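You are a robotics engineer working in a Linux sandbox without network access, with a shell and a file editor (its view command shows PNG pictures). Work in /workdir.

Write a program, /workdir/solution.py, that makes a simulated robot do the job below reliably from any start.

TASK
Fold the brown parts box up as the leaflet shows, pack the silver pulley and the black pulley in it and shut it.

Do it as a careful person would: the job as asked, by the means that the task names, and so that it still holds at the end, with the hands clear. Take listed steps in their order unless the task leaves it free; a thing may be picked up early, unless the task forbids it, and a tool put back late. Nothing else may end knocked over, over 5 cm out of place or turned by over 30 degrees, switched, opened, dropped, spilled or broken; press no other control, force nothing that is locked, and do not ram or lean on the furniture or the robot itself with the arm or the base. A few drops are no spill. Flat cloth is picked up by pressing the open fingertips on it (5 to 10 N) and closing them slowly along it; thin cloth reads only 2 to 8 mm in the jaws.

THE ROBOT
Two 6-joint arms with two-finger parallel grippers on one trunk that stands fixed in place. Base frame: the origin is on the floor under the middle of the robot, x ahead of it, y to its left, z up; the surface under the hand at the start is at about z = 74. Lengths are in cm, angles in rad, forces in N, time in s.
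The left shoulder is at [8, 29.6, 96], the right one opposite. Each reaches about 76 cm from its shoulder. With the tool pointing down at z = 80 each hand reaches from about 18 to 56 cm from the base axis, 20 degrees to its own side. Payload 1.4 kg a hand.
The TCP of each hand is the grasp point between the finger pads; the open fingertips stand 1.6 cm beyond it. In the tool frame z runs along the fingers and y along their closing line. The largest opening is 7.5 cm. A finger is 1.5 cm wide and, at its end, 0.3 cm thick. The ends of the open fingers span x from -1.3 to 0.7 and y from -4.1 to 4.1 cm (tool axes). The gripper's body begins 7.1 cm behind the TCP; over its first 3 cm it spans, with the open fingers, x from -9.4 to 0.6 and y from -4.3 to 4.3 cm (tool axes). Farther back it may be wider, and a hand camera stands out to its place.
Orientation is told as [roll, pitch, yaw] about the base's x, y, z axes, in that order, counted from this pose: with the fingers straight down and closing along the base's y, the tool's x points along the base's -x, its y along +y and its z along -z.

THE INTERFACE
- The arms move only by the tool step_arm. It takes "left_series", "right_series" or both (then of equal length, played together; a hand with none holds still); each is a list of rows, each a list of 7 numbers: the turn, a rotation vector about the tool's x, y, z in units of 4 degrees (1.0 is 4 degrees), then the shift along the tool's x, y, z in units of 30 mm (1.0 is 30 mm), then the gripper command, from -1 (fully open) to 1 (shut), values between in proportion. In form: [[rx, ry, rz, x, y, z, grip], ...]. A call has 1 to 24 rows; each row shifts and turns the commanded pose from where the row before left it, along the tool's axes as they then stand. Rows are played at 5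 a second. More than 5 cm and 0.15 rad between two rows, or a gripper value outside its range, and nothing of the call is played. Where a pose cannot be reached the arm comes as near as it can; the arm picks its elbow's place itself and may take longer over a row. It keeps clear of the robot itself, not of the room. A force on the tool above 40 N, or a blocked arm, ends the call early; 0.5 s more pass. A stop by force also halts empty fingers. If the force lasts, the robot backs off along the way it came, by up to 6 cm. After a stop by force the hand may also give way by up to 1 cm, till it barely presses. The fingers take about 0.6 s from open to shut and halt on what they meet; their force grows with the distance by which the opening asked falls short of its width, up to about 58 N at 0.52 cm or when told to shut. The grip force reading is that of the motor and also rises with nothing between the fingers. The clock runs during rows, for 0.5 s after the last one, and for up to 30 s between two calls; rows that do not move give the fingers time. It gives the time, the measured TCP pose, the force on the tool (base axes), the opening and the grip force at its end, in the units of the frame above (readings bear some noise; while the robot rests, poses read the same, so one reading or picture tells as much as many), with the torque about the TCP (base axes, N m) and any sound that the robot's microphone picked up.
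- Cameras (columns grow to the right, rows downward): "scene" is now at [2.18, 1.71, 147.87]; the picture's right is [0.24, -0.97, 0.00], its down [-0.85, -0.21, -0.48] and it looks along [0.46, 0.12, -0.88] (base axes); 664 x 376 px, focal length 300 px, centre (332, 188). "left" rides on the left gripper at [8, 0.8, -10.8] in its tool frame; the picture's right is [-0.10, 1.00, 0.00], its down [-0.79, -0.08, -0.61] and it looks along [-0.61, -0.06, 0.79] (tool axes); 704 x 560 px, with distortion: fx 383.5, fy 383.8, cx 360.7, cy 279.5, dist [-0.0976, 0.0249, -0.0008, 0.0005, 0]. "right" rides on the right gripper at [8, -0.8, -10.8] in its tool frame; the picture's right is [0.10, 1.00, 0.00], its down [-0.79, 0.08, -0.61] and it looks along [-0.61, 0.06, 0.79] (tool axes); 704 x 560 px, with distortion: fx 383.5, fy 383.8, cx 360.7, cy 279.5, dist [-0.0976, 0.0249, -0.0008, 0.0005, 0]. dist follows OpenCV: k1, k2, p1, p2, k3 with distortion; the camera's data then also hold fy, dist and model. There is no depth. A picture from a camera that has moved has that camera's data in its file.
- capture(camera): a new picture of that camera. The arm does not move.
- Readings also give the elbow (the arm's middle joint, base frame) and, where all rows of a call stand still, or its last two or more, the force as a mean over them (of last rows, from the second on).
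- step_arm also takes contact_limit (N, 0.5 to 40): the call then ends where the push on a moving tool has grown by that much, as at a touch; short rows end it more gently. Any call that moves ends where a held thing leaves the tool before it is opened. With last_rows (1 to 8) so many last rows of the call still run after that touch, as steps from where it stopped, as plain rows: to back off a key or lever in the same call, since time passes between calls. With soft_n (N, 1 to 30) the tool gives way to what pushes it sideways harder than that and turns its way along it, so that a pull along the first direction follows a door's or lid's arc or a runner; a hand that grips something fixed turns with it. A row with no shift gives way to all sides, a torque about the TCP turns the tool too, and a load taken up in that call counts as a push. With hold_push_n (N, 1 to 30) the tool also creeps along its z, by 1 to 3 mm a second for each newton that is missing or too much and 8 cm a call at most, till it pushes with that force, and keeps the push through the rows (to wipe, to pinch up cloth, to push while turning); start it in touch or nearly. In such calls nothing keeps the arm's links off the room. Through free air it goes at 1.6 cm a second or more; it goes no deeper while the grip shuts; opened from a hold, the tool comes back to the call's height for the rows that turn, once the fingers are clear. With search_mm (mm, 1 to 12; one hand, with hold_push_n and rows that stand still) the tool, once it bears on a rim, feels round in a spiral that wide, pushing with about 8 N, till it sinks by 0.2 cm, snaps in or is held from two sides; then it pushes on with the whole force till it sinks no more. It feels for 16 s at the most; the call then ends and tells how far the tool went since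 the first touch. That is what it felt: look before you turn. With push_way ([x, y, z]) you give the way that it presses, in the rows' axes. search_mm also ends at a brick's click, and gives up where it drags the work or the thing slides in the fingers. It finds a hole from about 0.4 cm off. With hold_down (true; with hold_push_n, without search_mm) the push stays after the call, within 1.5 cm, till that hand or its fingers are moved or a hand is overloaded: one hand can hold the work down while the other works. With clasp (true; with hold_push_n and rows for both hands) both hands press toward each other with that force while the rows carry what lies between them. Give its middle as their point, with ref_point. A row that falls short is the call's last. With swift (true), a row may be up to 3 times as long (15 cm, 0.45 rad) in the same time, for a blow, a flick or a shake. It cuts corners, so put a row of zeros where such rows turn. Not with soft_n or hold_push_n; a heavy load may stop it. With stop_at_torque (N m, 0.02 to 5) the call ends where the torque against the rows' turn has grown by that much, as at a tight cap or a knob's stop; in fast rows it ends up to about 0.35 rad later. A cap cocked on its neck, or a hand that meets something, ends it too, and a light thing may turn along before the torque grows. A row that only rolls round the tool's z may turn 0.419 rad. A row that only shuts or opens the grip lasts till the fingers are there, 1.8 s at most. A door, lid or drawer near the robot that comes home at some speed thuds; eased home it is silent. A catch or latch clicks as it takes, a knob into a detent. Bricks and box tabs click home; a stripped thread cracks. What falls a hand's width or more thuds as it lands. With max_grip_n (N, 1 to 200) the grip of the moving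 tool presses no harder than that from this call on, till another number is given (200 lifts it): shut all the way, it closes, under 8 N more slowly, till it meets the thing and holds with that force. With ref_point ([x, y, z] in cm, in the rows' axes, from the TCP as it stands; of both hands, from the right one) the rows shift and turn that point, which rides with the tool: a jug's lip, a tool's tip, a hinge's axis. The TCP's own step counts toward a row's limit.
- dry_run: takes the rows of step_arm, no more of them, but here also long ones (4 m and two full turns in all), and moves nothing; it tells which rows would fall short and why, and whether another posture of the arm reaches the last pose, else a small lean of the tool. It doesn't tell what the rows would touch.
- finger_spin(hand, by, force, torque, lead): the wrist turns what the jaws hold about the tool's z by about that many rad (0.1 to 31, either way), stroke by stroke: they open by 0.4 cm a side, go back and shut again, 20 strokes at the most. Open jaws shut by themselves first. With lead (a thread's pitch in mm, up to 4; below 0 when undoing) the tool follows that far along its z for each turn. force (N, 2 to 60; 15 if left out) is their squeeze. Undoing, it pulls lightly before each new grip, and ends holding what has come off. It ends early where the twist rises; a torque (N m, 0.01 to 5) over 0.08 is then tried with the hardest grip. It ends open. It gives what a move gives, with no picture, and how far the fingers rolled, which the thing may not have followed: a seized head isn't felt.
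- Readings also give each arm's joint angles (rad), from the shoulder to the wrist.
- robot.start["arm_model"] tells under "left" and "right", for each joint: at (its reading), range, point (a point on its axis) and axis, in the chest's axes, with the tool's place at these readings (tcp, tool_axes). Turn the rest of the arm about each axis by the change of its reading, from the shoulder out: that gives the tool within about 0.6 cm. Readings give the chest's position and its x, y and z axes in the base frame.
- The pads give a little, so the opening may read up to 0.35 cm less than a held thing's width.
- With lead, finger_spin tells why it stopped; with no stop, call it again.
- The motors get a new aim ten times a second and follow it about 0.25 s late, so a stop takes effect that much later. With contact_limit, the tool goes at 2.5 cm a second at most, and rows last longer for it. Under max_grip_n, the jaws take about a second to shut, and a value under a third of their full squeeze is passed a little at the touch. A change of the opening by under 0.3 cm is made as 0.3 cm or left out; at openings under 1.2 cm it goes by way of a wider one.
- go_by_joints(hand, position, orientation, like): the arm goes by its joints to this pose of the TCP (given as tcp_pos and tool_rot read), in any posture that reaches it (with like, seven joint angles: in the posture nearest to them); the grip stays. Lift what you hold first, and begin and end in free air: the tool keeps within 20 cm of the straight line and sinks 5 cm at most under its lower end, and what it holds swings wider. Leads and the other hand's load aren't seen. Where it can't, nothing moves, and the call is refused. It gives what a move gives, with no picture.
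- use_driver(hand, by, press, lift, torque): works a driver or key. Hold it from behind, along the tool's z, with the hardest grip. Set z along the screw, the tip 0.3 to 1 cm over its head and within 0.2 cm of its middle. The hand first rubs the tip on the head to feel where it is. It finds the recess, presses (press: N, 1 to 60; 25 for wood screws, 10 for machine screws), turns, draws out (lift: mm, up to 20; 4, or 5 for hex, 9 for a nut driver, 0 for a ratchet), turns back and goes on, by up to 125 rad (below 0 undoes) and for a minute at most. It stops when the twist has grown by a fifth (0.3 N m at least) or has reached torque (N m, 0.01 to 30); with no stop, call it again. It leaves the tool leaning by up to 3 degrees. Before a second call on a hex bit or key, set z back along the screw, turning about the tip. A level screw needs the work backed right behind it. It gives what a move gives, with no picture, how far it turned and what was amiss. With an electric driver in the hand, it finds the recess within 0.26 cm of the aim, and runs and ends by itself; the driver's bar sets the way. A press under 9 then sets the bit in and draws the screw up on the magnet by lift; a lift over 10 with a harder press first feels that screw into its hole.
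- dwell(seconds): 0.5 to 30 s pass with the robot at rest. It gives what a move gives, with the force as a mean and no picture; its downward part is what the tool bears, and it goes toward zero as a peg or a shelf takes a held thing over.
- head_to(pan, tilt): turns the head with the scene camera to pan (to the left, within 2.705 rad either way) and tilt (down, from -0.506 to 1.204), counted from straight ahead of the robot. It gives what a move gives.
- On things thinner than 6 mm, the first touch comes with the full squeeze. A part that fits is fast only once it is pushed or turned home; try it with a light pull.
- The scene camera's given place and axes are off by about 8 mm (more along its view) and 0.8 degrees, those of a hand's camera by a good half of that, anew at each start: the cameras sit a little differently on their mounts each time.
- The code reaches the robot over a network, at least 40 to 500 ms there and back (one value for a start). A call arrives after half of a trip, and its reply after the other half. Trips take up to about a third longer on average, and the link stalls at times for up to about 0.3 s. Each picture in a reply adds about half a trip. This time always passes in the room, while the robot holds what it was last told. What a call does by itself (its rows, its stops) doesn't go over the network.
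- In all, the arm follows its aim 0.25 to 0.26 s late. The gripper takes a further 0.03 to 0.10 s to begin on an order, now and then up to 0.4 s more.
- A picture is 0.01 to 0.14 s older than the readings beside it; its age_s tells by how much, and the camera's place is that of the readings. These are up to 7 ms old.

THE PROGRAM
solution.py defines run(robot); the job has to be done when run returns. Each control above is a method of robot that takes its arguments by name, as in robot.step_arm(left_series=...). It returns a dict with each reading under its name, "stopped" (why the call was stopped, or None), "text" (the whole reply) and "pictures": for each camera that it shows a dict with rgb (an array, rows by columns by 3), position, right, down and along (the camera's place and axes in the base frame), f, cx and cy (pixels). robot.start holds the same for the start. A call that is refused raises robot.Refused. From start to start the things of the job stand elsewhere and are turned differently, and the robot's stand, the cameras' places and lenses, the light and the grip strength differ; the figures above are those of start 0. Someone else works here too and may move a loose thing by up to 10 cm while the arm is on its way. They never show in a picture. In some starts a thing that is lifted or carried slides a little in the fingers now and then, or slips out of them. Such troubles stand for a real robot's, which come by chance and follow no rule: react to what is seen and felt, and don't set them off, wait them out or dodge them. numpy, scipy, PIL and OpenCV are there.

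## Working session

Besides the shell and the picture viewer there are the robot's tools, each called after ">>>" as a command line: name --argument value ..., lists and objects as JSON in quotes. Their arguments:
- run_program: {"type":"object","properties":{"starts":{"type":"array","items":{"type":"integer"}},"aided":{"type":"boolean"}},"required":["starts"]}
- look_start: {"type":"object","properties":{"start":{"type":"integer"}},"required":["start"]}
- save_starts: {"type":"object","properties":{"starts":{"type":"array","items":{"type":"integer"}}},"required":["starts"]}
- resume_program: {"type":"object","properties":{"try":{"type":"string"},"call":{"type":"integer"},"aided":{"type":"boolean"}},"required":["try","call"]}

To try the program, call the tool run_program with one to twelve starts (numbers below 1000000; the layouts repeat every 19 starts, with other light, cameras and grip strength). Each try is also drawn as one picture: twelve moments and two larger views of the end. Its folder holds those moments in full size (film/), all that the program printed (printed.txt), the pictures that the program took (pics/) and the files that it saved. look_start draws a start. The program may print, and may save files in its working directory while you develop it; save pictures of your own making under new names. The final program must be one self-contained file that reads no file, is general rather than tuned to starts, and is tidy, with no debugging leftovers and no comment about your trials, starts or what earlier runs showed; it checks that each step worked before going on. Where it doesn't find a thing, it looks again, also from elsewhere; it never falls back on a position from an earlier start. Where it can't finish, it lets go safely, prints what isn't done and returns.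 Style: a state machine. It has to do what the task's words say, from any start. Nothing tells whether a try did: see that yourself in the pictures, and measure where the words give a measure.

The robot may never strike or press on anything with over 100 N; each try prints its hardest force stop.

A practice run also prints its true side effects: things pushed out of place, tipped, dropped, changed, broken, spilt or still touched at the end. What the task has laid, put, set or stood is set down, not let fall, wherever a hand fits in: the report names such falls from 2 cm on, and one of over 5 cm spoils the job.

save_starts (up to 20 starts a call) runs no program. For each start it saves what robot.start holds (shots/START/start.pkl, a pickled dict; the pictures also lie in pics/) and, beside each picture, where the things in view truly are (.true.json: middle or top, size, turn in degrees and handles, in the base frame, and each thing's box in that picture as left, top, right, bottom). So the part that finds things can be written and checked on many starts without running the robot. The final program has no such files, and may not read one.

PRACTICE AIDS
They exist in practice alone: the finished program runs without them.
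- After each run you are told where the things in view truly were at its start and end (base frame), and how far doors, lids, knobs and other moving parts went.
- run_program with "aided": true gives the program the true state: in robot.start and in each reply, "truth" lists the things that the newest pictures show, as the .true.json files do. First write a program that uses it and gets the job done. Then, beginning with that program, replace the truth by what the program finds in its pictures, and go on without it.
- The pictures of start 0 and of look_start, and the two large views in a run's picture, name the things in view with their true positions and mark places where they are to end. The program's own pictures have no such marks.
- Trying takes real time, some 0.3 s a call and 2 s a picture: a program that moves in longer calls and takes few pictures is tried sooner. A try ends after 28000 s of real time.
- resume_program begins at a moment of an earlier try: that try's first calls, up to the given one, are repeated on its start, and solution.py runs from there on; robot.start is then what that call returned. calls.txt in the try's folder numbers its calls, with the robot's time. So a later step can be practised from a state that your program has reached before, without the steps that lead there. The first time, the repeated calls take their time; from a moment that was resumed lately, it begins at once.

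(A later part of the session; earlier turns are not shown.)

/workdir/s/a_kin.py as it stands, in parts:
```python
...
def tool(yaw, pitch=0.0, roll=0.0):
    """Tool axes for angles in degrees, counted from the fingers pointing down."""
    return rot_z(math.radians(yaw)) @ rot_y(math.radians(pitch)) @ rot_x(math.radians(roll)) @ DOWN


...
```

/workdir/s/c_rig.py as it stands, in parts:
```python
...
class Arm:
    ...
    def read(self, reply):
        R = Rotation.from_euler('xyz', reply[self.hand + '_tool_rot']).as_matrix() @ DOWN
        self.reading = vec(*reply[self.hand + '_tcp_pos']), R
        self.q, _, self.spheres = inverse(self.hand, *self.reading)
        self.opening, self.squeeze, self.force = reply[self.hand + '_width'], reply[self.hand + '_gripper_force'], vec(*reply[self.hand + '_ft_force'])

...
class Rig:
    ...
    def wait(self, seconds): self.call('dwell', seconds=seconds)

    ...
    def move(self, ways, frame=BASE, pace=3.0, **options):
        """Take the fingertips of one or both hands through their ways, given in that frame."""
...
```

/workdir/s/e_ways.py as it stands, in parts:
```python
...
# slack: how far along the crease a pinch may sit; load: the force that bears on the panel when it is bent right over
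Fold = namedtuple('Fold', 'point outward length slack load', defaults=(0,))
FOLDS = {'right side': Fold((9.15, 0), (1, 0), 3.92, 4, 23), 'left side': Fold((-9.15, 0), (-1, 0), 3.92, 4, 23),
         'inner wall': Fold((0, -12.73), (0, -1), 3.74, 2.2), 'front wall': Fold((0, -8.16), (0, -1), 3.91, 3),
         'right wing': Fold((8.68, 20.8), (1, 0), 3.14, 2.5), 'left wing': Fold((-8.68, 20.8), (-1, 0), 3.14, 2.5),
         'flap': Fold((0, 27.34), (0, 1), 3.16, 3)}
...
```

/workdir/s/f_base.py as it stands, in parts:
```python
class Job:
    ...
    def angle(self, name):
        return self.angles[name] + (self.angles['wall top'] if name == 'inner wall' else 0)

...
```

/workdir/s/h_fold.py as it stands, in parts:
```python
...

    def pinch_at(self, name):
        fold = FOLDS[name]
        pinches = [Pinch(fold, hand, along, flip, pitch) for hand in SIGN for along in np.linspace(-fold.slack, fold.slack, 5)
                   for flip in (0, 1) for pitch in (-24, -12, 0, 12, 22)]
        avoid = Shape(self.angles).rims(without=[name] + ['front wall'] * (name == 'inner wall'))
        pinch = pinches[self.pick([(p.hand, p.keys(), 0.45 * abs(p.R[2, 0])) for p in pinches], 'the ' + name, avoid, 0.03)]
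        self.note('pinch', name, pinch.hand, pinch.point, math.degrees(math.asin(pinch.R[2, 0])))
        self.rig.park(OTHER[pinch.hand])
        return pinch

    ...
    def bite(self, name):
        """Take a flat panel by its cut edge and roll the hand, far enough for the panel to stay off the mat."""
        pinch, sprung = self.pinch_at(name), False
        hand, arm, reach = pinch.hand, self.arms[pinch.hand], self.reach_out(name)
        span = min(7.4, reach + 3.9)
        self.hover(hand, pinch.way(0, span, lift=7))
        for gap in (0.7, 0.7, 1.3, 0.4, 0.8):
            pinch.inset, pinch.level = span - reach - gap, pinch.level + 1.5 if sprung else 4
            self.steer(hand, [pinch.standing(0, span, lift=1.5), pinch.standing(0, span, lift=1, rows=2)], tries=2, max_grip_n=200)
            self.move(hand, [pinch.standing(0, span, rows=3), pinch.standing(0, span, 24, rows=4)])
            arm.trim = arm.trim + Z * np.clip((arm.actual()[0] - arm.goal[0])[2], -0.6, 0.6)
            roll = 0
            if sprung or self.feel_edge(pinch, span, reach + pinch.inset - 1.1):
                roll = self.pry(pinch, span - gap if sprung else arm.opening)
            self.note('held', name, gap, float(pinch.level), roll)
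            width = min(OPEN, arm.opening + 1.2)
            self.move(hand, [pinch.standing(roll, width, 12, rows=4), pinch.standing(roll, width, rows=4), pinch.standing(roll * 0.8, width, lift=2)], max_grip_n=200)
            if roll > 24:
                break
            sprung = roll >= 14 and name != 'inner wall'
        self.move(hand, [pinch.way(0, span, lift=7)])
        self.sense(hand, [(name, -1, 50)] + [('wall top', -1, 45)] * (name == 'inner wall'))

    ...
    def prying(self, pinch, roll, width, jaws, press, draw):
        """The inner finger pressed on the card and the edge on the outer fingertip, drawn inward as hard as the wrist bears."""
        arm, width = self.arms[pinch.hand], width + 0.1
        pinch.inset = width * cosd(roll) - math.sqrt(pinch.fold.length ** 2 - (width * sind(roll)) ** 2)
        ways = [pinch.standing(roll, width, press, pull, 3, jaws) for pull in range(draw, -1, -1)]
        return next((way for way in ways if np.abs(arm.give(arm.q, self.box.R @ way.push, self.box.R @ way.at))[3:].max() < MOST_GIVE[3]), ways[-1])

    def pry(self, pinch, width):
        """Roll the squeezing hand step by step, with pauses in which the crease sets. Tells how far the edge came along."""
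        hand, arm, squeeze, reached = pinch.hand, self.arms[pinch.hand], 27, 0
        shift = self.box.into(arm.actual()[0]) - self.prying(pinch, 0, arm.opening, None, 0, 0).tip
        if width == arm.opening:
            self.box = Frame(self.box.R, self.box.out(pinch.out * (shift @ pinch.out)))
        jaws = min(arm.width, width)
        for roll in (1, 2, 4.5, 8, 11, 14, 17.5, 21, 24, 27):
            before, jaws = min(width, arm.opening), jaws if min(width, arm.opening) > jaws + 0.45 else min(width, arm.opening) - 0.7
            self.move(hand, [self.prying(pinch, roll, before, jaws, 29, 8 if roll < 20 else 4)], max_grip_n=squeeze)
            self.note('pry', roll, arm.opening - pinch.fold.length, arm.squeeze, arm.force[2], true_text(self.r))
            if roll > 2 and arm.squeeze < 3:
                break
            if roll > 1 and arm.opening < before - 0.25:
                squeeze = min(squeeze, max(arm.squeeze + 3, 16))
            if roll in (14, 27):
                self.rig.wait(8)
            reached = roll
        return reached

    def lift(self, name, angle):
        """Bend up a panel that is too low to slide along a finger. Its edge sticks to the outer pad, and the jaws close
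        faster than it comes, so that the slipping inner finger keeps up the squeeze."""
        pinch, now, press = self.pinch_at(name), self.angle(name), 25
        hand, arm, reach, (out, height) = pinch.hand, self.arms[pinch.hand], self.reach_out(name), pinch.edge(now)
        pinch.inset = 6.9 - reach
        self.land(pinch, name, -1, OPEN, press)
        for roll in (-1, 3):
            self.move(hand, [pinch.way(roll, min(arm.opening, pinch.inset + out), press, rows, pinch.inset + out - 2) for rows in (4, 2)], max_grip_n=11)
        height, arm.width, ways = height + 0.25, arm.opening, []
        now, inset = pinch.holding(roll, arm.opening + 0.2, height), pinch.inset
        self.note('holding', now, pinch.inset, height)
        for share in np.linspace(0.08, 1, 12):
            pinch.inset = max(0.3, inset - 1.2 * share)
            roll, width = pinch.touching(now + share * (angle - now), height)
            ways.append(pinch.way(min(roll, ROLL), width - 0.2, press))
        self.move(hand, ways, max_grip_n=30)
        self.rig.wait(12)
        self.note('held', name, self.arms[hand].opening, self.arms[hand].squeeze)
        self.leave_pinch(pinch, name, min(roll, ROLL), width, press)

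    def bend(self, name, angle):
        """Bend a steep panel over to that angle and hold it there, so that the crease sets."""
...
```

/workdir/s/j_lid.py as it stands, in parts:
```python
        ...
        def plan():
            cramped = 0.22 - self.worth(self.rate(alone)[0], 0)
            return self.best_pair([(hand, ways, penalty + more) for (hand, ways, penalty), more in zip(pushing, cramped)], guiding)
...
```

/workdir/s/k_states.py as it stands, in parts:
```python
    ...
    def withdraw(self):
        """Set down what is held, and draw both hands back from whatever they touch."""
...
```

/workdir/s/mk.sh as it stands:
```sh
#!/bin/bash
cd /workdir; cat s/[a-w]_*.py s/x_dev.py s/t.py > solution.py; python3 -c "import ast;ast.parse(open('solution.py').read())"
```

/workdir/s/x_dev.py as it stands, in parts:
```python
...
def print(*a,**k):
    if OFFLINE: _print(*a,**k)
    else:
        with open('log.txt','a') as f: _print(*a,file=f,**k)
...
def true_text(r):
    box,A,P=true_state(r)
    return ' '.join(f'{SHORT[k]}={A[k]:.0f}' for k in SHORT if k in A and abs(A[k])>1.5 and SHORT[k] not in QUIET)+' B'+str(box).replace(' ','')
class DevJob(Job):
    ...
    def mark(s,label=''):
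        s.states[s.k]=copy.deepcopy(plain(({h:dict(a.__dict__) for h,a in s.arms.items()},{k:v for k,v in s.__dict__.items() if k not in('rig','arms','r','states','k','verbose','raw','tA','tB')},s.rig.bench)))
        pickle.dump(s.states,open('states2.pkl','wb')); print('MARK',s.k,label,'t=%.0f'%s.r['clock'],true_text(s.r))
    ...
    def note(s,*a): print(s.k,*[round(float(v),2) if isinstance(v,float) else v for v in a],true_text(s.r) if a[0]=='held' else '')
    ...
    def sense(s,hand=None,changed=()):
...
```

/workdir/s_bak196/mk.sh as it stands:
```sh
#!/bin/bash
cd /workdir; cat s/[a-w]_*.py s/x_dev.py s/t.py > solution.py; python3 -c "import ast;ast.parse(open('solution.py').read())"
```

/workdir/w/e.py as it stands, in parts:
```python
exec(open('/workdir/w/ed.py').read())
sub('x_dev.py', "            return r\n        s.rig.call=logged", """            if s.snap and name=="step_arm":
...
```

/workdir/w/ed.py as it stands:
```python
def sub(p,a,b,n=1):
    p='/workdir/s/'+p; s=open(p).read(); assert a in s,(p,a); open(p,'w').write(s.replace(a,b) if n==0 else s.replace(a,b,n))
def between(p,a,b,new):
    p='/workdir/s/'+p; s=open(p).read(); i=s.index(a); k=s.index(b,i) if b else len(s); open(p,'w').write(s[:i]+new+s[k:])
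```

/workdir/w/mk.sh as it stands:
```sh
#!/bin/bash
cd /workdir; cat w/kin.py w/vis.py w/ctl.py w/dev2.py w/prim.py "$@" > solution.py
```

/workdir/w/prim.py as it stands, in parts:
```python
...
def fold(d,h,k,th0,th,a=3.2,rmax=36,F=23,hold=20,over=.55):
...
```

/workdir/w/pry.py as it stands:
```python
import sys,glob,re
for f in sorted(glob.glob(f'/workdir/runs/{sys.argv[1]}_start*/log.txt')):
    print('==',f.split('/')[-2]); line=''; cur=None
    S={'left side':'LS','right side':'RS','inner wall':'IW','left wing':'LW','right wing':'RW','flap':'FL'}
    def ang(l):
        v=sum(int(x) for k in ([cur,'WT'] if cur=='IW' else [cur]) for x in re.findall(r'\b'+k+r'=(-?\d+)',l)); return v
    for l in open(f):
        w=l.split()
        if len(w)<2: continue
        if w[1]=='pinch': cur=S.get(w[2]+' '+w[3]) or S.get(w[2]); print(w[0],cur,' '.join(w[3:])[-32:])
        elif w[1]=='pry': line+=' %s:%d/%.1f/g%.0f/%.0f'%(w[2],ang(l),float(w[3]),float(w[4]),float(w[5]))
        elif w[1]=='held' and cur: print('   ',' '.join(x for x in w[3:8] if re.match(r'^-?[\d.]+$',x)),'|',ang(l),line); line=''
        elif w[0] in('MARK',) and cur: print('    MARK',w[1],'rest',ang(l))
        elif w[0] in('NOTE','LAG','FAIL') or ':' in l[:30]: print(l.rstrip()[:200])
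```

```bash
cd /workdir; python3 w/pry.py 197 | cut -c1-330 | tail -32; cat w/t_pop.py | head -60
```

```text
== 197_start24
164 RS side left [9.15 4. 0.3 ] 0.0
    0.7 -4.7 17.5 | 6  1:0/1.8/g15/25 2:0/1.4/g12/25 4.5:4/1.4/g16/26 8:9/1.3/g15/25 11:13/1.3/g13/24 14:17/1.3/g12/25 17.5:21/1.2/g14/26 21:6/0.9/g0/27
    0.7 -3.2 27 | 42  1:12/2.4/g16/27 2:14/2.1/g22/27 4.5:17/2.1/g23/27 8:23/2.0/g21/27 11:27/1.7/g9/26 14:31/1.7/g13/26 17.5:36/1.6/g15/26 21:41/1.2/g9/27 24:42/0.7/g8/27 27:42/0.1/g6/26
    MARK 205 rest 20
205 RW wing left [ 8.68 23.3 0.3 ] 0.0
   LAG 206 left 0.056 [-6.  0.  0.] [0. 0. 0.]
    0.7 -4.3 11 | 4  1:0/2.2/g17/26 2:0/2.1/g28/26 4.5:6/2.1/g27/25 8:12/2.1/g25/25 11:18/2.1/g23/25 14:4/1.5/g0/23
    0.7 -2.6 8 | 5  1:3/2.5/g23/26 2:5/2.3/g26/26 4.5:9/2.3/g26/26 8:16/2.2/g24/25 11:5/1.6/g0/25
    1.3 -2.6 21 | 13  1:4/2.0/g11/27 2:5/1.7/g22/27 4.5:8/1.6/g22/27 8:14/1.6/g22/26 11:19/1.3/g12/25 14:23/1.2/g16/22 17.5:28/1.2/g13/23 21:32/0.8/g8/21 24:13/0.1/g0/23
    0.4 -1.1 27 | 47  1:16/3.0/g13/28 2:18/2.5/g13/28 4.5:22/2.5/g17/28 8:29/2.4/g12/27 11:35/2.3/g12/26 14:41/2.2/g14/25 17.5:47/1.7/g8/22 21:49/1.2/g7/26 24:50/0.7/g7/26 27:47/0.1/g6/25
    MARK 274 rest 25
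274 IW wall left [ 1.1 -12.73 0.3 ] 0.0
    0.7 -3.9 27 | 28  1:0/2.4/g25/28 2:0/2.4/g25/28 4.5:0/2.4/g24/27 8:8/2.4/g23/29 11:12/2.1/g22/29 14:17/2.1/g20/26 17.5:20/1.3/g16/26 21:24/1.3/g16/28 24:27/0.9/g9/24 27:28/0.5/g8/26
   LAG 301 left 0.067 [-5.  5.  0.] [0. 0. 0.]
    MARK 303 rest 0
303 LS side left [-9.15 4. 0.3 ] 0.0
    0.7 -4.3 14 | 4  1:0/1.7/g10/30 2:0/1.6/g25/29 4.5:3/1.6/g24/29 8:8/1.6/g22/29 11:12/1.5/g27/31 14:16/1.3/g14/28 17.5:4/0.7/g0/23
    0.7 -2.8 27 | 34  1:4/2.0/g0/29 2:3/1.4/g1/27 4.5:7/1.3/g15/28 8:10/1.3/g14/29 11:14/1.3/g13/23 14:19/1.2/g11/20 17.5:23/1.2/g16/24 21:28/1.2/g13/25 24:32/1.1/g10/23 27:34/0.6/g8/24
    MARK 343 rest 16
343 LW wing left [-8.68 18.3 0.3 ] 0.0
    0.7 -4.3 11 | 0  1:0/2.3/g9/24 2:0/2.1/g23/25 4.5:4/2.1/g23/24 8:9/1.8/g7/24 11:13/1.8/g16/23 14:0/1.1/g0/21
    0.7 -3.0 11 | 2  1:0/1.8/g12/25 2:0/1.7/g28/25 4.5:4/1.7/g28/26 8:10/1.5/g22/20 11:15/1.4/g21/21 14:2/0.7/g0/22
    1.3 -2.6 11 | 4  1:0/1.7/g28/28 2:2/1.7/g27/28 4.5:5/1.7/g26/29 8:11/1.6/g24/24 11:17/1.6/g20/23 14:4/0.8/g0/24
    0.4 -2.6 11 | 4  1:0/2.2/g17/25 2:2/1.9/g27/24 4.5:6/1.9/g26/27 8:12/1.7/g21/22 11:16/1.6/g20/22 14:4/1.1/g0/23
    0.8 -2.6 27 | 40  1:6/1.8/g23/26 2:13/1.7/g26/28 4.5:18/1.7/g24/27 8:23/1.3/g10/20 11:27/1.3/g15/21 14:32/1.2/g12/21 17.5:36/0.8/g8/18 21:39/0.4/g8/24 24:39/-0.1/g8/21 27:40/-0.4/g14/17
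    MARK 432 rest 20


PATIENCE=3
def pop(self,pinch,name,press=26,P=9,r0=-11,r1=8,rate=0.125,cap=15,n=18,top=25,gap=0.6):
    fold=FOLDS[name]; hand=pinch.hand; arm=self.arms[hand]; L=fold.length
    span=min(7.4,L+3.5); gap+=self.reach_out(name)-L
    def A():
        a=true_state(self.r)[1]; return a.get(name,-1)+(a.get('wall top',0) if name=='inner wall' else 0)
    def E(): return math.degrees(rotvec(arm.actual()[1]@arm.goal[1].T)@self.box.R@pinch.axis)
    b0=true_frame(self.r) or self.tB
    def S():
        F=np.array(self.r[hand+'_ft_force'])@self.box.R; e=(arm.actual()[0]-arm.goal[0])@self.box.R; b=true_frame(self.r) or b0
        return ' %.0f(i%.1f g%.0f e%.0f x%.1f,%.1f F%.0f,%.0f b%.1f)'%(A(),arm.opening-L,arm.squeeze,E(),e@pinch.out,e[2],F@pinch.out,F[2],b0.into(b.out(pinch.point))@pinch.out-pinch.point@pinch.out)
    def beyond(): return (arm.actual()[0]-arm.goal[0])@self.box.R@pinch.out
    def toe(beyond,lift=0.0,push=NONE,rows=1):
        Q=about(pinch.axis,-10)
        return Way(pinch.point+pinch.out*(L+beyond)+Z*(lift-CARD)+Q@(Z*tip_drop(pinch.R,0)-pinch.out*span/2),Q@pinch.R,span,push,rows,Q@pinch.out*span/2)
    def rock(roll,inset,jaws,draw,rows=1):
        pinch.inset=inset; r=math.radians(max(roll,0)); width=inset*math.cos(r)+math.sqrt(L*L-(inset*math.sin(r))**2)
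        w=pinch.way(roll,width,0,rows,jaws)
        return w._replace(tip=w.tip+Z*max(0,-CARD-width*sind(roll))/2,push=-Z*press-pinch.out*draw,at=w.at*np.clip(roll/6,0,1))
    self.steer(hand,[toe(gap,1.2),toe(gap,1.2,rows=2)],max_grip_n=200)
    self.move(hand,[toe(gap,0,-Z*4,4)])
    for ease in (4,1,-2,-5,-8):
        self.move(hand,[toe(-0.6,0,-Z*ease-pinch.out*3,4)])
        pushed=0.6-beyond()
        if pushed>0.6: break
    out=S()+' E%d'%ease
    self.box=Frame(self.box.R,self.box.out(pinch.out*(0.1-pushed)))
    i0=span-L
    self.move(hand,[rock(r0,i0,span,4,5)._replace(push=-Z*16-pinch.out*3)])
    arm.trim=arm.trim+Z*np.clip((arm.actual()[0]-arm.goal[0])[2]-0.25,-0.6,0.6)
    self.move(hand,[rock(r0,i0,span,4,3)]); out+=S()
    self.move(hand,[rock(r0+t*(r1-r0),i0-0.4*t*n*rate,span-t*n*rate,4+min(1,2*t)*(P-4)) for t in np.linspace(0,1,n+1)[1:]]+[rock(r1,i0-0.4*n*rate,span-n*rate-0.6,P,2)],max_grip_n=cap); out+=S()
    r=r1
    if arm.squeeze>6:
        w=arm.opening; i=w-L+0.15
        self.box=Frame(self.box.R,self.box.out(pinch.out*min(0,beyond()+1.0+(i0-0.4*n*rate-i)/2*-1)))
        self.move(hand,[rock(r1+t*(top-r1),i-0.4*t,w-0.5-0.8*t,P*(1-t)+1) for t in np.linspace(0,1,9)[1:]],max_grip_n=12); out+=S(); r=top
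        if arm.squeeze>4: self.rig.wait(6)
    w=arm.opening
    self.box=Frame(self.box.R,self.box.out(pinch.out*beyond())); pinch.inset=w-L; w=min(OPEN,w+1.2)
    self.move(hand,[pinch.way(r,w,press/2,4),pinch.way(r,w,0,4),pinch.way(0.8*r,w,lift=3),pinch.way(0,6,lift=7)],max_grip_n=200)
    return out+' rest %.1f'%A()
def pops(j,name,variants):
    for k in variants:
        if j.angle(name)>8: break
        try:
            p=j.pinch_at(name); j.hover(p.hand,p.way(0,5,lift=7))
            out=pop(j,p,name,**k)
            print('POP',SHORT[name],p.hand[0],'%.0f'%math.degrees(math.asin(p.R[2,0])),k,out)
            j.sense(p.hand,[(name,0,30)]+[('wall top',0,30)]*(name=='inner wall'))
        except Setback as e:
            print('POP',SHORT[name],k,str(e)[:110])
            with suppress(Setback): j.withdraw(); j.sense()
def run(robot):
    j=DevJob(robot); j.trust=True
    step,p,_=STATES['centre the blank']; STATES['centre the blank']=(step,p,None)
    j.run()
    j.mark('flat')
```

```bash
cd /workdir; cp -r s s_bak198; cat > /tmp/e1.py <<'EOF'
exec(open('/workdir/w/ed.py').read())
sub('h_fold.py',"sprung = roll >= 14 and name != 'inner wall'","sprung = roll >= 11 and name != 'inner wall'")
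sub('h_fold.py',"            if roll > 24:\n                break","            if roll >= 21 and held:\n                break")
sub('h_fold.py',"            roll = 0\n","            roll, held = 0, False\n")
sub('h_fold.py',"roll = self.pry(pinch, span - gap if sprung else arm.opening)","roll, held = self.pry(pinch, span - gap if sprung else arm.opening)")
between('h_fold.py',"        for roll in (1, 2, 4.5, 8, 11, 14, 17.5, 21, 24, 27):","    def lift(",'''        for roll in (1, 2, 4.5, 8, 11, 14, 17.5, 21, 24, 27, 30, 33):
            before, jaws = min(width, arm.opening), jaws if min(width, arm.opening) > jaws + 0.45 else min(width, arm.opening) - 0.7
            squeeze = min(squeeze, np.interp(roll, (8, 11), (27, pinch.fold.squeeze)))
            self.move(hand, [self.prying(pinch, roll, before, jaws, 29, 8 if roll < 20 else 4)], max_grip_n=float(squeeze))
            self.note('pry', roll, arm.opening - pinch.fold.length, arm.squeeze, arm.force[2], true_text(self.r))
            if roll > 2 and arm.squeeze < 3:
                return reached, False
            if roll > 1 and arm.opening < before - 0.25:
                squeeze = min(squeeze, max(arm.squeeze + 3, 16 if roll < 14 else 13))
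            reached = roll
            if roll >= pinch.fold.roll or roll >= 21 and arm.opening < pinch.fold.length + 0.8:
                break
            if roll == 11 and pinch.fold.squeeze > 20:
                self.rig.wait(8)
        self.rig.wait(8)
        return reached, True

''')
sub('e_ways.py',"""Fold = namedtuple('Fold', 'point outward length slack load', defaults=(0,))""","""Fold = namedtuple('Fold', 'point outward length slack load squeeze roll', defaults=(0, 27, 27))""")
sub('e_ways.py',"Fold((0, -12.73), (0, -1), 3.74, 2.2)","Fold((0, -12.73), (0, -1), 3.74, 2.2, squeeze=12, roll=33)")
EOF
python3 /tmp/e1.py; cat w/ed.py; cat > s/t.py <<'EOF'


PATIENCE=3
def run(robot):
    j=DevJob(robot,'176_start24',164); j.trust=True
    try:
        j.bite('inner wall'); j.mark('iw')
        if j.angle('inner wall')<9: j.bite('inner wall'); j.mark('iw')
        j.bite('left side'); j.mark('ls')
        j.lift('left side',85); j.mark('ls')
        if j.angle('left side')<42: j.lift('left side',85); j.mark('ls')
        j.verbose=True
        j.bend('left side',155); j.mark('ls')
    except Setback as e:
        print('FAIL',e); j.withdraw(); j.sense()
EOF
sh s/mk.sh; grep -n "def pry" -A24 s/h_fold.py | tail -26
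```

```text
def sub(p,a,b,n=1):
    p='/workdir/s/'+p; s=open(p).read(); assert a in s,(p,a); open(p,'w').write(s.replace(a,b) if n==0 else s.replace(a,b,n))
def between(p,a,b,new):
    p='/workdir/s/'+p; s=open(p).read(); i=s.index(a); k=s.index(b,i) if b else len(s); open(p,'w').write(s[:i]+new+s[k:])
95-
96:    def pry(self, pinch, width):
97-        """Roll the squeezing hand step by step, with pauses in which the crease sets. Tells how far the edge came along."""
98-        hand, arm, squeeze, reached = pinch.hand, self.arms[pinch.hand], 27, 0
99-        shift = self.box.into(arm.actual()[0]) - self.prying(pinch, 0, arm.opening, None, 0, 0).tip
100-        if width == arm.opening:
101-            self.box = Frame(self.box.R, self.box.out(pinch.out * (shift @ pinch.out)))
102-        jaws = min(arm.width, width)
103-        for roll in (1, 2, 4.5, 8, 11, 14, 17.5, 21, 24, 27, 30, 33):
104-            before, jaws = min(width, arm.opening), jaws if min(width, arm.opening) > jaws + 0.45 else min(width, arm.opening) - 0.7
105-            squeeze = min(squeeze, np.interp(roll, (8, 11), (27, pinch.fold.squeeze)))
106-            self.move(hand, [self.prying(pinch, roll, before, jaws, 29, 8 if roll < 20 else 4)], max_grip_n=float(squeeze))
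107-            self.note('pry', roll, arm.opening - pinch.fold.length, arm.squeeze, arm.force[2], true_text(self.r))
108-            if roll > 2 and arm.squeeze < 3:
109-                return reached, False
110-            if roll > 1 and arm.opening < before - 0.25:
111-                squeeze = min(squeeze, max(arm.squeeze + 3, 16 if roll < 14 else 13))
112-            reached = roll
113-            if roll >= pinch.fold.roll or roll >= 21 and arm.opening < pinch.fold.length + 0.8:
114-                break
115-            if roll == 11 and pinch.fold.squeeze > 20:
116-                self.rig.wait(8)
117-        self.rig.wait(8)
118-        return reached, True
119-
120-    def lift(self, name, angle):
```

>>> resume_program --try "176_start24" --call 164 --aided true

```text
start 24: the program ran to its end; ended at 828 s after 140 calls; force stops 0; side effects: none; picture: runs/198_start24/film.png
truly, at the start (base frame, cm): brown parts box middle [40.6, 9.6, 74.1], turned -15.0 degrees; silver pulley middle [52.7, -13.5, 75.3], turned 71.0 degrees; brown parts box inside top [40.6, 9.7, 74.3], turned -15.0 degrees; black pulley middle [32.7, -10.7, 75.3], turned -24.0 degrees; brown parts box left side middle [29.9, 12.5, 74.1], turned to 0.0 degrees (shut 90.0, open 0.0); brown parts box left back ear middle [32.6, 22.2, 74.1], turned to 0.0 degrees (shut 90.0, open 0.0); brown parts box back wall middle [43.3, 19.3, 74.1], turned to -0.0 degrees (shut 90.0, open 0.0); brown parts box left lid wing middle [36.1, 31.5, 74.1], turned to 0.0 degrees (shut 90.0, open 0.0); brown parts box lid middle [45.8, 28.6, 74.1], turned to 0.0 degrees (shut 90.0, open 0.0); brown parts box left front ear middle [27.2, 2.6, 74.1], turned to 0.0 degrees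 (shut 90.0, open 0.0); brown parts box front wall middle [37.9, -0.2, 74.1], turned to -0.0 degrees (shut 90.0, open 0.0); brown parts box right side middle [51.3, 6.6, 74.1], turned to 0.0 degrees (shut 90.0, open 0.0); brown parts box right back ear middle [54.0, 16.3, 74.1], turned to 0.0 degrees (shut 90.0, open 0.0); brown parts box wall top middle [37.3, -2.4, 74.1], turned to 0.0 degrees (shut 90.0, open 0.0); brown parts box inner wall middle [36.7, -4.6, 74.1], turned to 0.0 degrees (shut 90.0, open 0.0); brown parts box right lid wing middle [55.7, 26.1, 74.1], turned to 0.0 degrees (shut 90.0, open 0.0)
truly, at the end (base frame, cm): brown parts box middle [38.1, 10.2, 74.2], turned -11.0 degrees; silver pulley middle [29.4, -24.0, 75.3], turned 71.0 degrees; brown parts box inside top [38.1, 10.4, 74.3], turned -11.0 degrees; black pulley middle [41.1, -23.9, 75.3], turned -24.0 degrees; brown parts box left side middle [27.2, 12.4, 74.2], turned to 0.0 degrees (shut 90.0, open 0.0); brown parts box left back ear middle [29.1, 22.2, 74.2], turned to 0.1 degrees (shut 90.0, open 0.0); brown parts box back wall middle [40.0, 20.2, 74.2], turned to 0.0 degrees (shut 90.0, open 0.0); brown parts box left front ear middle [25.2, 2.3, 74.2], turned to 0.1 degrees (shut 90.0, open 0.0); brown parts box left lid wing middle [31.9, 31.8, 74.2], turned to 0.1 degrees (shut 90.0, open 0.0); brown parts box front wall middle [36.2, 0.3, 74.2], turned to 0.0 degrees (shut 90.0, open 0.0); brown parts box lid middle [41.9, 29.6, 74.2], turned to -0.0 degrees (shut 90.0, open 0.0); brown parts box wall top middle [35.7, -1.9, 74.2], turned to 10.7 degrees (shut 90.0, open 0.0); brown parts box right side middle [49.0, 8.1, 74.2], turned to 0.1 degrees (shut 90.0, open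 0.0); brown parts box inner wall middle [35.3, -4.1, 74.6], turned to -0.7 degrees (shut 90.0, open 0.0); brown parts box right back ear middle [50.9, 18.0, 74.2], turned to 0.1 degrees (shut 90.0, open 0.0); brown parts box right front ear middle [47.0, -1.9, 74.2], turned to 0.0 degrees (shut 90.0, open 0.0)
truly, parts that move: brown parts box left side turns from 90 (shut) to 0 (open) degrees: 0 at the start, 0 to 14.8 on the way, 0 at the end; brown parts box left back ear turns from 90 (shut) to 0 (open) degrees: 0 at the start, 0 to 0.1 on the way, 0.1 at the end; brown parts box back wall turns from 90 (shut) to 0 (open) degrees: -0 at the start, -0.1 to 0.1 on the way, 0 at the end; brown parts box left lid wing turns from 90 (shut) to 0 (open) degrees: 0 at the start, 0 to 0.1 on the way, 0.1 at the end; brown parts box lid turns from 90 (shut) to 0 (open) degrees: 0 at the start, 0 to 0 on the way, -0 at the end; brown parts box left front ear turns from 90 (shut) to 0 (open) degrees: 0 at the start, 0 to 0.1 on the way, 0.1 at the end; brown parts box front wall turns from 90 (shut) to 0 (open) degrees: -0 at the start, -0.1 to 0.1 on the way, 0 at the end; brown parts box right side turns from 90 (shut) to 0 (open) degrees: 0 at the start, 0 to 0.1 on the way, 0.1 at the end
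```

```bash
cd /workdir; N=$(ls runs | tail -1); echo $N; python3 w/pry.py ${N%%_*} | cut -c1-330 | head -14; grep -v " pry " runs/$N/log.txt | tail -32 | cut -c1-220
```

```text
198_start24
== 198_start24
164 IW wall left [ 0. -12.73 0.3 ] 0.0
    0.7 -3.9 33 | 39  1:0/2.3/g28/26 2:0/2.3/g27/28 4.5:0/2.3/g27/28 8:8/2.3/g25/27 11:12/2.3/g11/27 14:17/2.3/g9/26 17.5:23/2.2/g10/24 21:29/2.2/g11/28 24:32/2.1/g8/27 27:37/2.0/g10/25 30:40/1.5/g6/21 33:40/1.0/g7/24
    MARK 193 rest 11
193 LS side left [-9.15 -2. 0.3 ] 12.0
    0.7 -3.9 14 | 0  1:0/1.8/g2/25 2:0/1.3/g11/24 4.5:2/1.3/g10/23 8:6/1.3/g10/24 11:11/1.2/g13/25 14:14/1.2/g11/24 17.5:0/0.6/g0/24
    0.7 -2.4 11 | 0  1:0/2.3/g12/32 2:2/1.9/g16/29 4.5:6/1.9/g16/29 8:11/1.9/g15/29 11:15/1.6/g14/29 14:0/0.7/g0/28
    1.3 -0.9 2 | 0  1:0/1.8/g15/29 2:0/1.2/g0/28 4.5:0/0.6/g0/25
    0.4 -4.3 11 | 0  1:0/1.8/g6/22 2:0/1.4/g13/21 4.5:3/1.4/g12/23 8:7/1.3/g12/22 11:11/1.2/g11/19 14:0/0.6/g0/21
    0.8 -2.8 11 | 0  1:0/2.0/g2/31 2:0/1.6/g18/29 4.5:4/1.6/g17/29 8:9/1.2/g14/26 11:12/1.1/g12/27 14:0/0.4/g0/26
    MARK 263 rest 0
263 LS side left [-9.15 4. 0.3 ] 0.0
    3.99 0.0 | 0 
    MARK 276 rest 0
224 held left side 0.7 -2.4 11 WT=11 B(39.1,9.9,74.1,-11.0,0)
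231 held left side 1.3 -0.9 2 WT=11 B(39.1,9.9,74.1,-11.0,0)
248 held left side 0.4 -4.3 11 WT=11 B(39.1,10.0,74.1,-11.0,0)
259 held left side 0.8 -2.8 11 WT=11 B(38.8,10.0,74.1,-11.0,0)
  see 263 left [ 0.98 -1.68 -0.2 ] 247/0.89 283/0.80 LS=0
MARK 263 ls t=672 WT=11 B(38.8,10.0,74.2,-11.0,0)
263 worth the left side 0.13 
263 pinch left side left [-9.15  4.    0.3 ] 0.0 
271 holding 9.33 2.87 -0.02 
273 held left side 3.99 0.0 WT=11 B(38.7,10.0,74.1,-11.0,0)
  see 276 left [ 0.93 -1.52 -0.2 ] 210/0.77 342/0.81 LS=2
MARK 276 ls t=726 WT=11 B(38.7,10.0,74.2,-11.0,0)
276 worth the left side 0.14 
276 pinch left side left [-9.15  4.    0.3 ] 0.0 
284 holding 11.19 2.97 0.1 
286 held left side 4.34 0.1 WT=11 B(38.5,10.1,74.1,-11.0,0)
  see 289 left [ 0.99 -1.47 -0.18] 211/0.79 343/0.81 LS=1
MARK 289 ls t=779 WT=11 B(38.4,10.1,74.2,-11.0,0)
289 worth the left side 0.15 
289 pinch left side left [-9.15  4.    0.3 ] 0.0 
  see 292 left [ 0.99 -1.52 -0.19] 227/0.72 317/0.78
  293 l to [-9.92  4.    0.75] err [-0.07 -0.21  0.25] [-0.4 -0.3 -0.1] w7.5/7.5 g0.2 F [-1.  2.  1.] WT=11 B(38.4,10.1,-11.0,0)
  294 l to [-9.92  4.    0.75] err [-0.06 -0.11  0.21] [-0.4 -0.2  0.1] w7.5/7.5 g0.1 F [-1.  1. -0.] WT=11 B(38.4,10.1,-11.0,0)
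  295 l to [-9.91  4.    0.5 ] err [-0.69  0.54 -0.27] [ 1.5  1.2 -0.2] w7.4/7.5 g0.0 F [-3. -1. 25.] WT=11 B(38.4,10.1,-11.0,0)
  296 l to [-9.23  4.    1.52] err [-0.48  0.36  0.01] [ 1.   0.7 -0.4] w6.7/6.6 g0.2 F [ 0.  0. 23.] WT=11 B(38.4,10.1,-11.0,0)
  297 l to [-8.47  4.    1.97] err [-0.43  0.26  0.01] [ 0.6  1.  -0.7] w5.5/5.7 g0.0 F [ 1. -1. 22.] WT=11 B(38.3,10.1,-11.0,0)
  298 l to [-7.9   4.    1.56] err [-0.53  0.31  0.  ] [ 0.5  1.2 -0.5] w4.2/4.3 g0.1 F [ 1. -1. 19.] WT=11 B(38.2,10.2,-11.0,0)
  299 l to [-6.97  4.    0.88] err [-0.76  0.34  0.07] [ 0.7  1.6 -0.7] w2.0/2.0 g0.1 F [-1. -0. 17.] WT=11 B(38.1,10.2,-11.0,0)
300 held left side 2.03 0.1 WT=11 B(38.1,10.2,74.1,-11.0,0)
  301 l to [-7.09  4.    0.97] err [-0.75  0.32  0.06] [ 0.7  2.  -0.7] w2.2/2.3 g0.2 F [ 3.  0. 18.] WT=11 B(38.1,10.2,-11.0,0)
  see 304 left [ 0.98 -1.43 -0.13] 212/0.78 360/0.80 LS=-1
MARK 304 ls t=827 WT=11 B(38.1,10.2,74.2,-11.0,0)
```

```bash
cd /workdir; grep -n "def tool" -A6 s/a_kin.py; grep -n "def tip_drop" -A5 s/*.py; cat > /tmp/e1.py <<'EOF'
exec(open('/workdir/w/ed.py').read())
sub('h_fold.py',"def pinch_at(self, name):","def pinch_at(self, name, pitches=(-24, -12, 0, 12, 22)):")
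sub('h_fold.py',"for flip in (0, 1) for pitch in (-24, -12, 0, 12, 22)]\n        avoid","for flip in (0, 1) for pitch in pitches]\n        avoid")
sub('h_fold.py',"pinch, sprung = self.pinch_at(name), False","pinch, sprung = self.pinch_at(name, self.pitches), False")
EOF
python3 /tmp/e1.py; cat > s/t.py <<'EOF'


PATIENCE=3
def run(robot):
    j=DevJob(robot,'176_start24',164); j.trust=True
    j.choose=lambda plan,what,good=0: (print('worth',plan()[0]),plan()[1])[1]
    sg=1 if tool(0,10)[2,0]>0 else -1
    for n,p in (('right side',-5),('left side',-5),('right wing',-12),('left wing',-5)):
        try:
            j.pitches=(p*sg,); j.bite(n); j.mark(n)
        except Setback as e:
            print('FAIL',e); j.withdraw(); j.sense()
EOF
sh s/mk.sh
```

```text
32:def tool(yaw, pitch=0.0, roll=0.0):
33-    """Tool axes for angles in degrees, counted from the fingers pointing down."""
34-    return rot_z(math.radians(yaw)) @ rot_y(math.radians(pitch)) @ rot_x(math.radians(roll)) @ DOWN
35-
36-
37-class Frame(namedtuple('Frame', 'R p')):
38-    """Axes and origin of a thing in the base frame."""
s/a_kin.py:138:def tip_drop(R, width):
s/a_kin.py-139-    """How far the lowest corner of the fingertips lies under their middle."""
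s/a_kin.py-140-    return 0.7 * abs(R[2, 0]) + (width / 2 + 0.15) * abs(R[2, 1])
s/a_kin.py-141-
```

>>> resume_program --try "176_start24" --call 164 --aided true

```text
start 24: the program crashed; ended at 638 s after 77 calls; force stops 0; side effects: none; picture: runs/199_start24/film.png
truly, at the start (base frame, cm): brown parts box middle [40.6, 9.6, 74.1], turned -15.0 degrees; silver pulley middle [52.7, -13.5, 75.3], turned 71.0 degrees; brown parts box inside top [40.6, 9.7, 74.3], turned -15.0 degrees; black pulley middle [32.7, -10.7, 75.3], turned -24.0 degrees; brown parts box left side middle [29.9, 12.5, 74.1], turned to 0.0 degrees (shut 90.0, open 0.0); brown parts box left back ear middle [32.6, 22.2, 74.1], turned to 0.0 degrees (shut 90.0, open 0.0); brown parts box back wall middle [43.3, 19.3, 74.1], turned to -0.0 degrees (shut 90.0, open 0.0); brown parts box left lid wing middle [36.1, 31.5, 74.1], turned to 0.0 degrees (shut 90.0, open 0.0); brown parts box lid middle [45.8, 28.6, 74.1], turned to 0.0 degrees (shut 90.0, open 0.0); brown parts box left front ear middle [27.2, 2.6, 74.1], turned to 0.0 degrees (shut 90.0, open 0.0); brown parts box front wall middle [37.9, -0.2, 74.1], turned to -0.0 degrees (shut 90.0, open 0.0); brown parts box right side middle [51.3, 6.6, 74.1], turned to 0.0 degrees (shut 90.0, open 0.0); brown parts box right back ear middle [54.0, 16.3, 74.1], turned to 0.0 degrees (shut 90.0, open 0.0); brown parts box wall top middle [37.3, -2.4, 74.1], turned to 0.0 degrees (shut 90.0, open 0.0); brown parts box inner wall middle [36.7, -4.6, 74.1], turned to 0.0 degrees (shut 90.0, open 0.0); brown parts box right lid wing middle [55.7, 26.1, 74.1], turned to 0.0 degrees (shut 90.0, open 0.0)
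truly, at the end (base frame, cm): brown parts box middle [38.7, 9.8, 74.2], turned -10.0 degrees; silver pulley middle [29.4, -24.0, 75.3], turned 71.0 degrees; brown parts box inside top [38.8, 10.0, 74.3], turned -10.0 degrees; black pulley middle [41.1, -23.9, 75.3], turned -24.0 degrees; brown parts box right side middle [49.6, 8.0, 74.8], turned to 20.5 degrees (shut 90.0, open 0.0); brown parts box right back ear middle [51.2, 17.9, 74.8], turned to 0.1 degrees (shut 90.0, open 0.0); brown parts box right front ear middle [47.8, -2.1, 74.8], turned to 0.0 degrees (shut 90.0, open 0.0); brown parts box back wall middle [40.4, 19.8, 74.2], turned to 0.1 degrees (shut 90.0, open 0.0); brown parts box right lid wing middle [52.1, 27.8, 74.2], turned to 0.1 degrees (shut 90.0, open 0.0); brown parts box front wall middle [37.0, -0.2, 74.2], turned to 0.3 degrees (shut 90.0, open 0.0); brown parts box wall top middle [36.7, -2.4, 74.2], turned to -0.0 degrees (shut 90.0, open 0.0); brown parts box lid middle [42.0, 29.3, 74.2], turned to -0.1 degrees (shut 90.0, open 0.0); brown parts box inner wall middle [36.3, -4.6, 74.2], turned to -0.0 degrees (shut 90.0, open 0.0); brown parts box left side middle [27.8, 11.7, 74.2], turned to 0.0 degrees (shut 90.0, open 0.0); brown parts box left back ear middle [29.5, 21.6, 74.2], turned to 0.0 degrees (shut 90.0, open 0.0); leaflet middle [76.5, 5.1, 87.3], turned -92.0 degrees
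truly, parts that move: brown parts box left side turns from 90 (shut) to 0 (open) degrees: 0 at the start, 0 to 0 on the way, 0 at the end; brown parts box left back ear turns from 90 (shut) to 0 (open) degrees: 0 at the start, 0 to 0 on the way, 0 at the end; brown parts box back wall turns from 90 (shut) to 0 (open) degrees: -0 at the start, -0 to 0.1 on the way, 0.1 at the end; brown parts box left lid wing turns from 90 (shut) to 0 (open) degrees: 0 at the start, 0 to 0.1 on the way, 0.1 at the end; brown parts box lid turns from 90 (shut) to 0 (open) degrees: 0 at the start, -0.1 to 0 on the way, -0.1 at the end; brown parts box left front ear turns from 90 (shut) to 0 (open) degrees: 0 at the start, 0 to 0.2 on the way, 0.2 at the end; brown parts box front wall turns from 90 (shut) to 0 (open) degrees: -0 at the start, -0 to 0.3 on the way, 0.3 at the end; brown parts box right side turns from 90 (shut) to 0 (open) degrees: 0 at the start, 0 to 42.5 on the way, 20.5 at the end
Traceback (most recent call last):
  File "solution.py", line 2037, in run
    j.pitches=(p*sg,); j.bite(n); j.mark(n)
                                  ~~~~~~^^^
  File "solution.py", line 1981, in mark
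    pickle.dump(s.states,open('states2.pkl','wb')); print('MARK',s.k,label,'t=%.0f'%s.r['clock'],true_text(s.r))
    ~~~~~~~~~~~^^^^^^^^^^^^^^^^^^^^^^^^^^^^^^^^^^^
AttributeError: Can't get local object 'run.<locals>.<lambda>'
```

```bash
cd /workdir; N=$(ls runs | tail -1); python3 w/pry.py ${N%%_*} | cut -c1-300; grep -E "worth|FAIL" runs/$N/log.txt
```

```text
== 199_start24
164 RS side left [9.15 4. 0.3 ] -5.0
    0.7 -4.3 11 | 0  1:0/2.0/g15/26 2:2/1.6/g22/26 4.5:5/1.6/g21/25 8:10/1.6/g22/26 11:14/1.6/g21/26 14:0/1.1/g0/26
    0.7 -2.8 8 | 2  1:2/2.4/g17/26 2:3/2.1/g22/28 4.5:7/2.1/g22/26 8:11/2.0/g21/27 11:2/1.6/g0/27
    1.3 -4.3 11 | 0  1:0/1.3/g23/25 2:2/1.1/g22/25 4.5:5/1.1/g22/25 8:10/1.0/g22/25 11:14/1.0/g23/25 14:0/0.5/g0/25
    0.4 -2.8 21 | 12  1:3/2.7/g17/27 2:4/2.7/g27/27 4.5:8/2.7/g26/29 8:14/2.6/g24/27 11:17/2.2/g8/26 14:21/2.1/g15/27 17.5:27/2.1/g16/24 21:32/1.7/g9/29 24:12/1.1/g0/27
    0.8 -1.3 24 | 42  1:14/2.2/g11/28 2:15/1.8/g16/27 4.5:17/1.8/g14/28 8:24/1.7/g16/26 11:28/1.7/g17/28 14:32/1.6/g15/26 17.5:37/1.4/g10/23 21:42/0.9/g8/27 24:42/0.5/g7/24
worth 0.18077991576355382
```

```bash
cd /workdir; cat > /tmp/e1.py <<'EOF'
exec(open('/workdir/w/ed.py').read())
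sub('h_fold.py',"np.interp(roll, (8, 11), (27, pinch.fold.squeeze))","np.interp(roll, self.ramp, (27, pinch.fold.squeeze))")
sub('h_fold.py',"for gap in (0.7, 0.7, 1.3, 0.4, 0.8):","for gap in self.gaps:")
sub('h_fold.py',"if roll == 11 and pinch.fold.squeeze > 20:","if roll == 14 and pinch.fold.roll < 30:")
EOF
python3 /tmp/e1.py; cat > s/t.py <<'EOF'


PATIENCE=3
class T(DevJob):
    def choose(s,plan,what,good=0): print('worth',plan()[0]); return plan()[1]
def run(robot):
    j=T(robot,'176_start24',164); j.trust=True
    sg=1 if tool(0,10)[2,0]>0 else -1
    j.gaps=(0.7,0.7)
    for n,p,sq,j.ramp in (('right side',-5,12,(4.5,8)),('left side',-5,12,(4.5,8)),('right wing',-5,11,(2,4.5)),('left wing',-5,12,(4.5,8)),('flap',-5,12,(4.5,8))):
        try:
            FOLDS[n]=FOLDS[n]._replace(squeeze=sq)
            j.pitches=(p*sg,); j.bite(n); j.mark(n)
        except Setback as e:
            print('FAIL',e); j.withdraw(); j.sense()
EOF
sh s/mk.sh
```

```text
(no output)
```

>>> resume_program --try "176_start24" --call 164 --aided true

```text
start 24: the program ran to its end; ended at 819 s after 168 calls; force stops 0; side effects: none; picture: runs/200_start24/film.png
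truly, at the start (base frame, cm): brown parts box middle [40.6, 9.6, 74.1], turned -15.0 degrees; silver pulley middle [52.7, -13.5, 75.3], turned 71.0 degrees; brown parts box inside top [40.6, 9.7, 74.3], turned -15.0 degrees; black pulley middle [32.7, -10.7, 75.3], turned -24.0 degrees; brown parts box left side middle [29.9, 12.5, 74.1], turned to 0.0 degrees (shut 90.0, open 0.0); brown parts box left back ear middle [32.6, 22.2, 74.1], turned to 0.0 degrees (shut 90.0, open 0.0); brown parts box back wall middle [43.3, 19.3, 74.1], turned to -0.0 degrees (shut 90.0, open 0.0); brown parts box left lid wing middle [36.1, 31.5, 74.1], turned to 0.0 degrees (shut 90.0, open 0.0); brown parts box lid middle [45.8, 28.6, 74.1], turned to 0.0 degrees (shut 90.0, open 0.0); brown parts box left front ear middle [27.2, 2.6, 74.1], turned to 0.0 degrees (shut 90.0, open 0.0); brown parts box front wall middle [37.9, -0.2, 74.1], turned to -0.0 degrees (shut 90.0, open 0.0); brown parts box right side middle [51.3, 6.6, 74.1], turned to 0.0 degrees (shut 90.0, open 0.0); brown parts box right back ear middle [54.0, 16.3, 74.1], turned to 0.0 degrees (shut 90.0, open 0.0); brown parts box wall top middle [37.3, -2.4, 74.1], turned to 0.0 degrees (shut 90.0, open 0.0); brown parts box inner wall middle [36.7, -4.6, 74.1], turned to 0.0 degrees (shut 90.0, open 0.0); brown parts box right lid wing middle [55.7, 26.1, 74.1], turned to 0.0 degrees (shut 90.0, open 0.0)
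truly, at the end (base frame, cm): brown parts box middle [40.2, 9.7, 74.2], turned -10.0 degrees; silver pulley middle [29.4, -24.0, 75.3], turned 71.0 degrees; brown parts box inside top [40.2, 9.9, 74.3], turned -10.0 degrees; black pulley middle [41.1, -23.9, 75.3], turned -24.0 degrees; brown parts box lid flap middle [45.1, 38.1, 74.7], turned to 20.2 degrees (shut 90.0, open 0.0); brown parts box lid middle [43.6, 29.2, 74.1], turned to 0.0 degrees (shut 90.0, open 0.0); brown parts box left lid wing middle [33.6, 31.1, 74.2], turned to 2.3 degrees (shut 90.0, open 0.0); brown parts box right lid wing middle [53.6, 27.7, 74.2], turned to 0.9 degrees (shut 90.0, open 0.0); brown parts box back wall middle [41.9, 19.7, 74.2], turned to -0.0 degrees (shut 90.0, open 0.0); brown parts box left back ear middle [31.1, 21.5, 74.9], turned to 0.1 degrees (shut 90.0, open 0.0); brown parts box right back ear middle [52.8, 17.7, 74.2], turned to 0.1 degrees (shut 90.0, open 0.0); brown parts box left side middle [29.4, 11.6, 74.9], turned to 21.9 degrees (shut 90.0, open 0.0); brown parts box right side middle [51.2, 7.8, 74.2], turned to 0.0 degrees (shut 90.0, open 0.0); brown parts box front wall middle [38.5, -0.3, 74.2], turned to 0.0 degrees (shut 90.0, open 0.0); brown parts box left front ear middle [27.7, 1.5, 74.9], turned to 0.0 degrees (shut 90.0, open 0.0); brown parts box wall top middle [38.1, -2.5, 74.2], turned to -0.0 degrees (shut 90.0, open 0.0)
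truly, parts that move: brown parts box left side turns from 90 (shut) to 0 (open) degrees: 0 at the start, 0 to 44.4 on the way, 21.9 at the end; brown parts box left back ear turns from 90 (shut) to 0 (open) degrees: 0 at the start, 0 to 0.1 on the way, 0.1 at the end; brown parts box back wall turns from 90 (shut) to 0 (open) degrees: -0 at the start, -0.1 to 0.1 on the way, -0 at the end; brown parts box left lid wing turns from 90 (shut) to 0 (open) degrees: 0 at the start, 0 to 14.9 on the way, 2.3 at the end; brown parts box lid turns from 90 (shut) to 0 (open) degrees: 0 at the start, -0.1 to 0.1 on the way, 0 at the end; brown parts box left front ear turns from 90 (shut) to 0 (open) degrees: 0 at the start, 0 to 0 on the way, 0 at the end; brown parts box front wall turns from 90 (shut) to 0 (open) degrees: -0 at the start, -0 to 0.1 on the way, 0 at the end; brown parts box right side turns from 90 (shut) to 0 (open) degrees: 0 at the start, 0 to 10.3 on the way, 0 at the end
```

```bash
cd /workdir; N=$(ls runs | tail -1); python3 w/pry.py ${N%%_*} | cut -c1-300; grep -E "worth|FAIL" runs/$N/log.txt
```

```text
== 200_start24
164 RS side left [9.15 4. 0.3 ] -5.0
    0.7 -4.7 8 | 0  1:0/1.8/g13/26 2:0/1.8/g28/25 4.5:5/1.8/g27/26 8:10/1.7/g11/25 11:0/1.1/g0/25
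    0.7 -4.3 11 | 0  1:0/1.4/g7/22 2:0/1.1/g23/22 4.5:4/1.1/g22/24 8:9/1.1/g10/23 11:10/1.1/g10/24 14:0/0.4/g0/24
    MARK 201 rest 0
201 LS side left [-9.15 4. 0.3 ] -5.0
    0.7 -3.9 17.5 | 6  1:0/1.8/g8/30 2:0/1.6/g23/27 4.5:2/1.6/g27/26 8:7/1.5/g11/23 11:12/1.5/g9/22 14:16/1.5/g8/22 17.5:21/1.4/g9/22 21:6/0.7/g0/23
    0.7 -2.4 27 | 44  1:6/2.1/g2/30 2:8/2.0/g28/28 4.5:11/1.8/g25/27 8:17/1.8/g9/25 11:22/1.7/g11/25 14:26/1.7/g8/25 17.5:31/1.6/g9/26 21:36/1.6/g9/23 24:41/1.4/g8/25 27:44/1.0/g6/19
    MARK 241 rest 22
241 RW wing left [ 8.68 23.3 0.3 ] -5.0
    0.7 -6.8 0 | 0 
    0.7 -5.6 8 | 0  1:0/2.4/g0/23 2:0/1.9/g10/24 4.5:4/1.9/g9/23 8:7/1.8/g8/24 11:0/1.0/g0/23
    MARK 274 rest 0
274 LW wing left [-8.68 18.3 0.3 ] -5.0
    0.7 -3.8 11 | 0  1:0/1.9/g14/26 2:0/1.8/g26/25 4.5:4/1.8/g25/24 8:10/1.8/g11/22 11:15/1.8/g9/22 14:0/1.1/g0/22
    0.7 -2.3 8 | 2  1:2/2.7/g15/31 2:3/2.7/g28/29 4.5:8/2.7/g27/31 8:14/2.7/g11/26 11:2/2.0/g0/24
    MARK 303 rest 2
303 FL left [-3. 27.34 0.3 ] -5.0
    0.7 -5.2 27 | 41  1:0/2.2/g17/26 2:0/2.0/g26/26 4.5:2/2.0/g27/26 8:8/2.0/g11/25 11:12/1.9/g10/27 14:18/1.9/g12/26 17.5:24/1.9/g8/28 21:30/1.8/g8/27 24:35/1.7/g8/26 27:41/1.6/g11/26
    MARK 332 rest 20
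worth 0.18077991576355382
worth -0.04176534419217714
worth 0.18077991576355382
worth -0.15021634581152232
worth 0.18077991576355382
```

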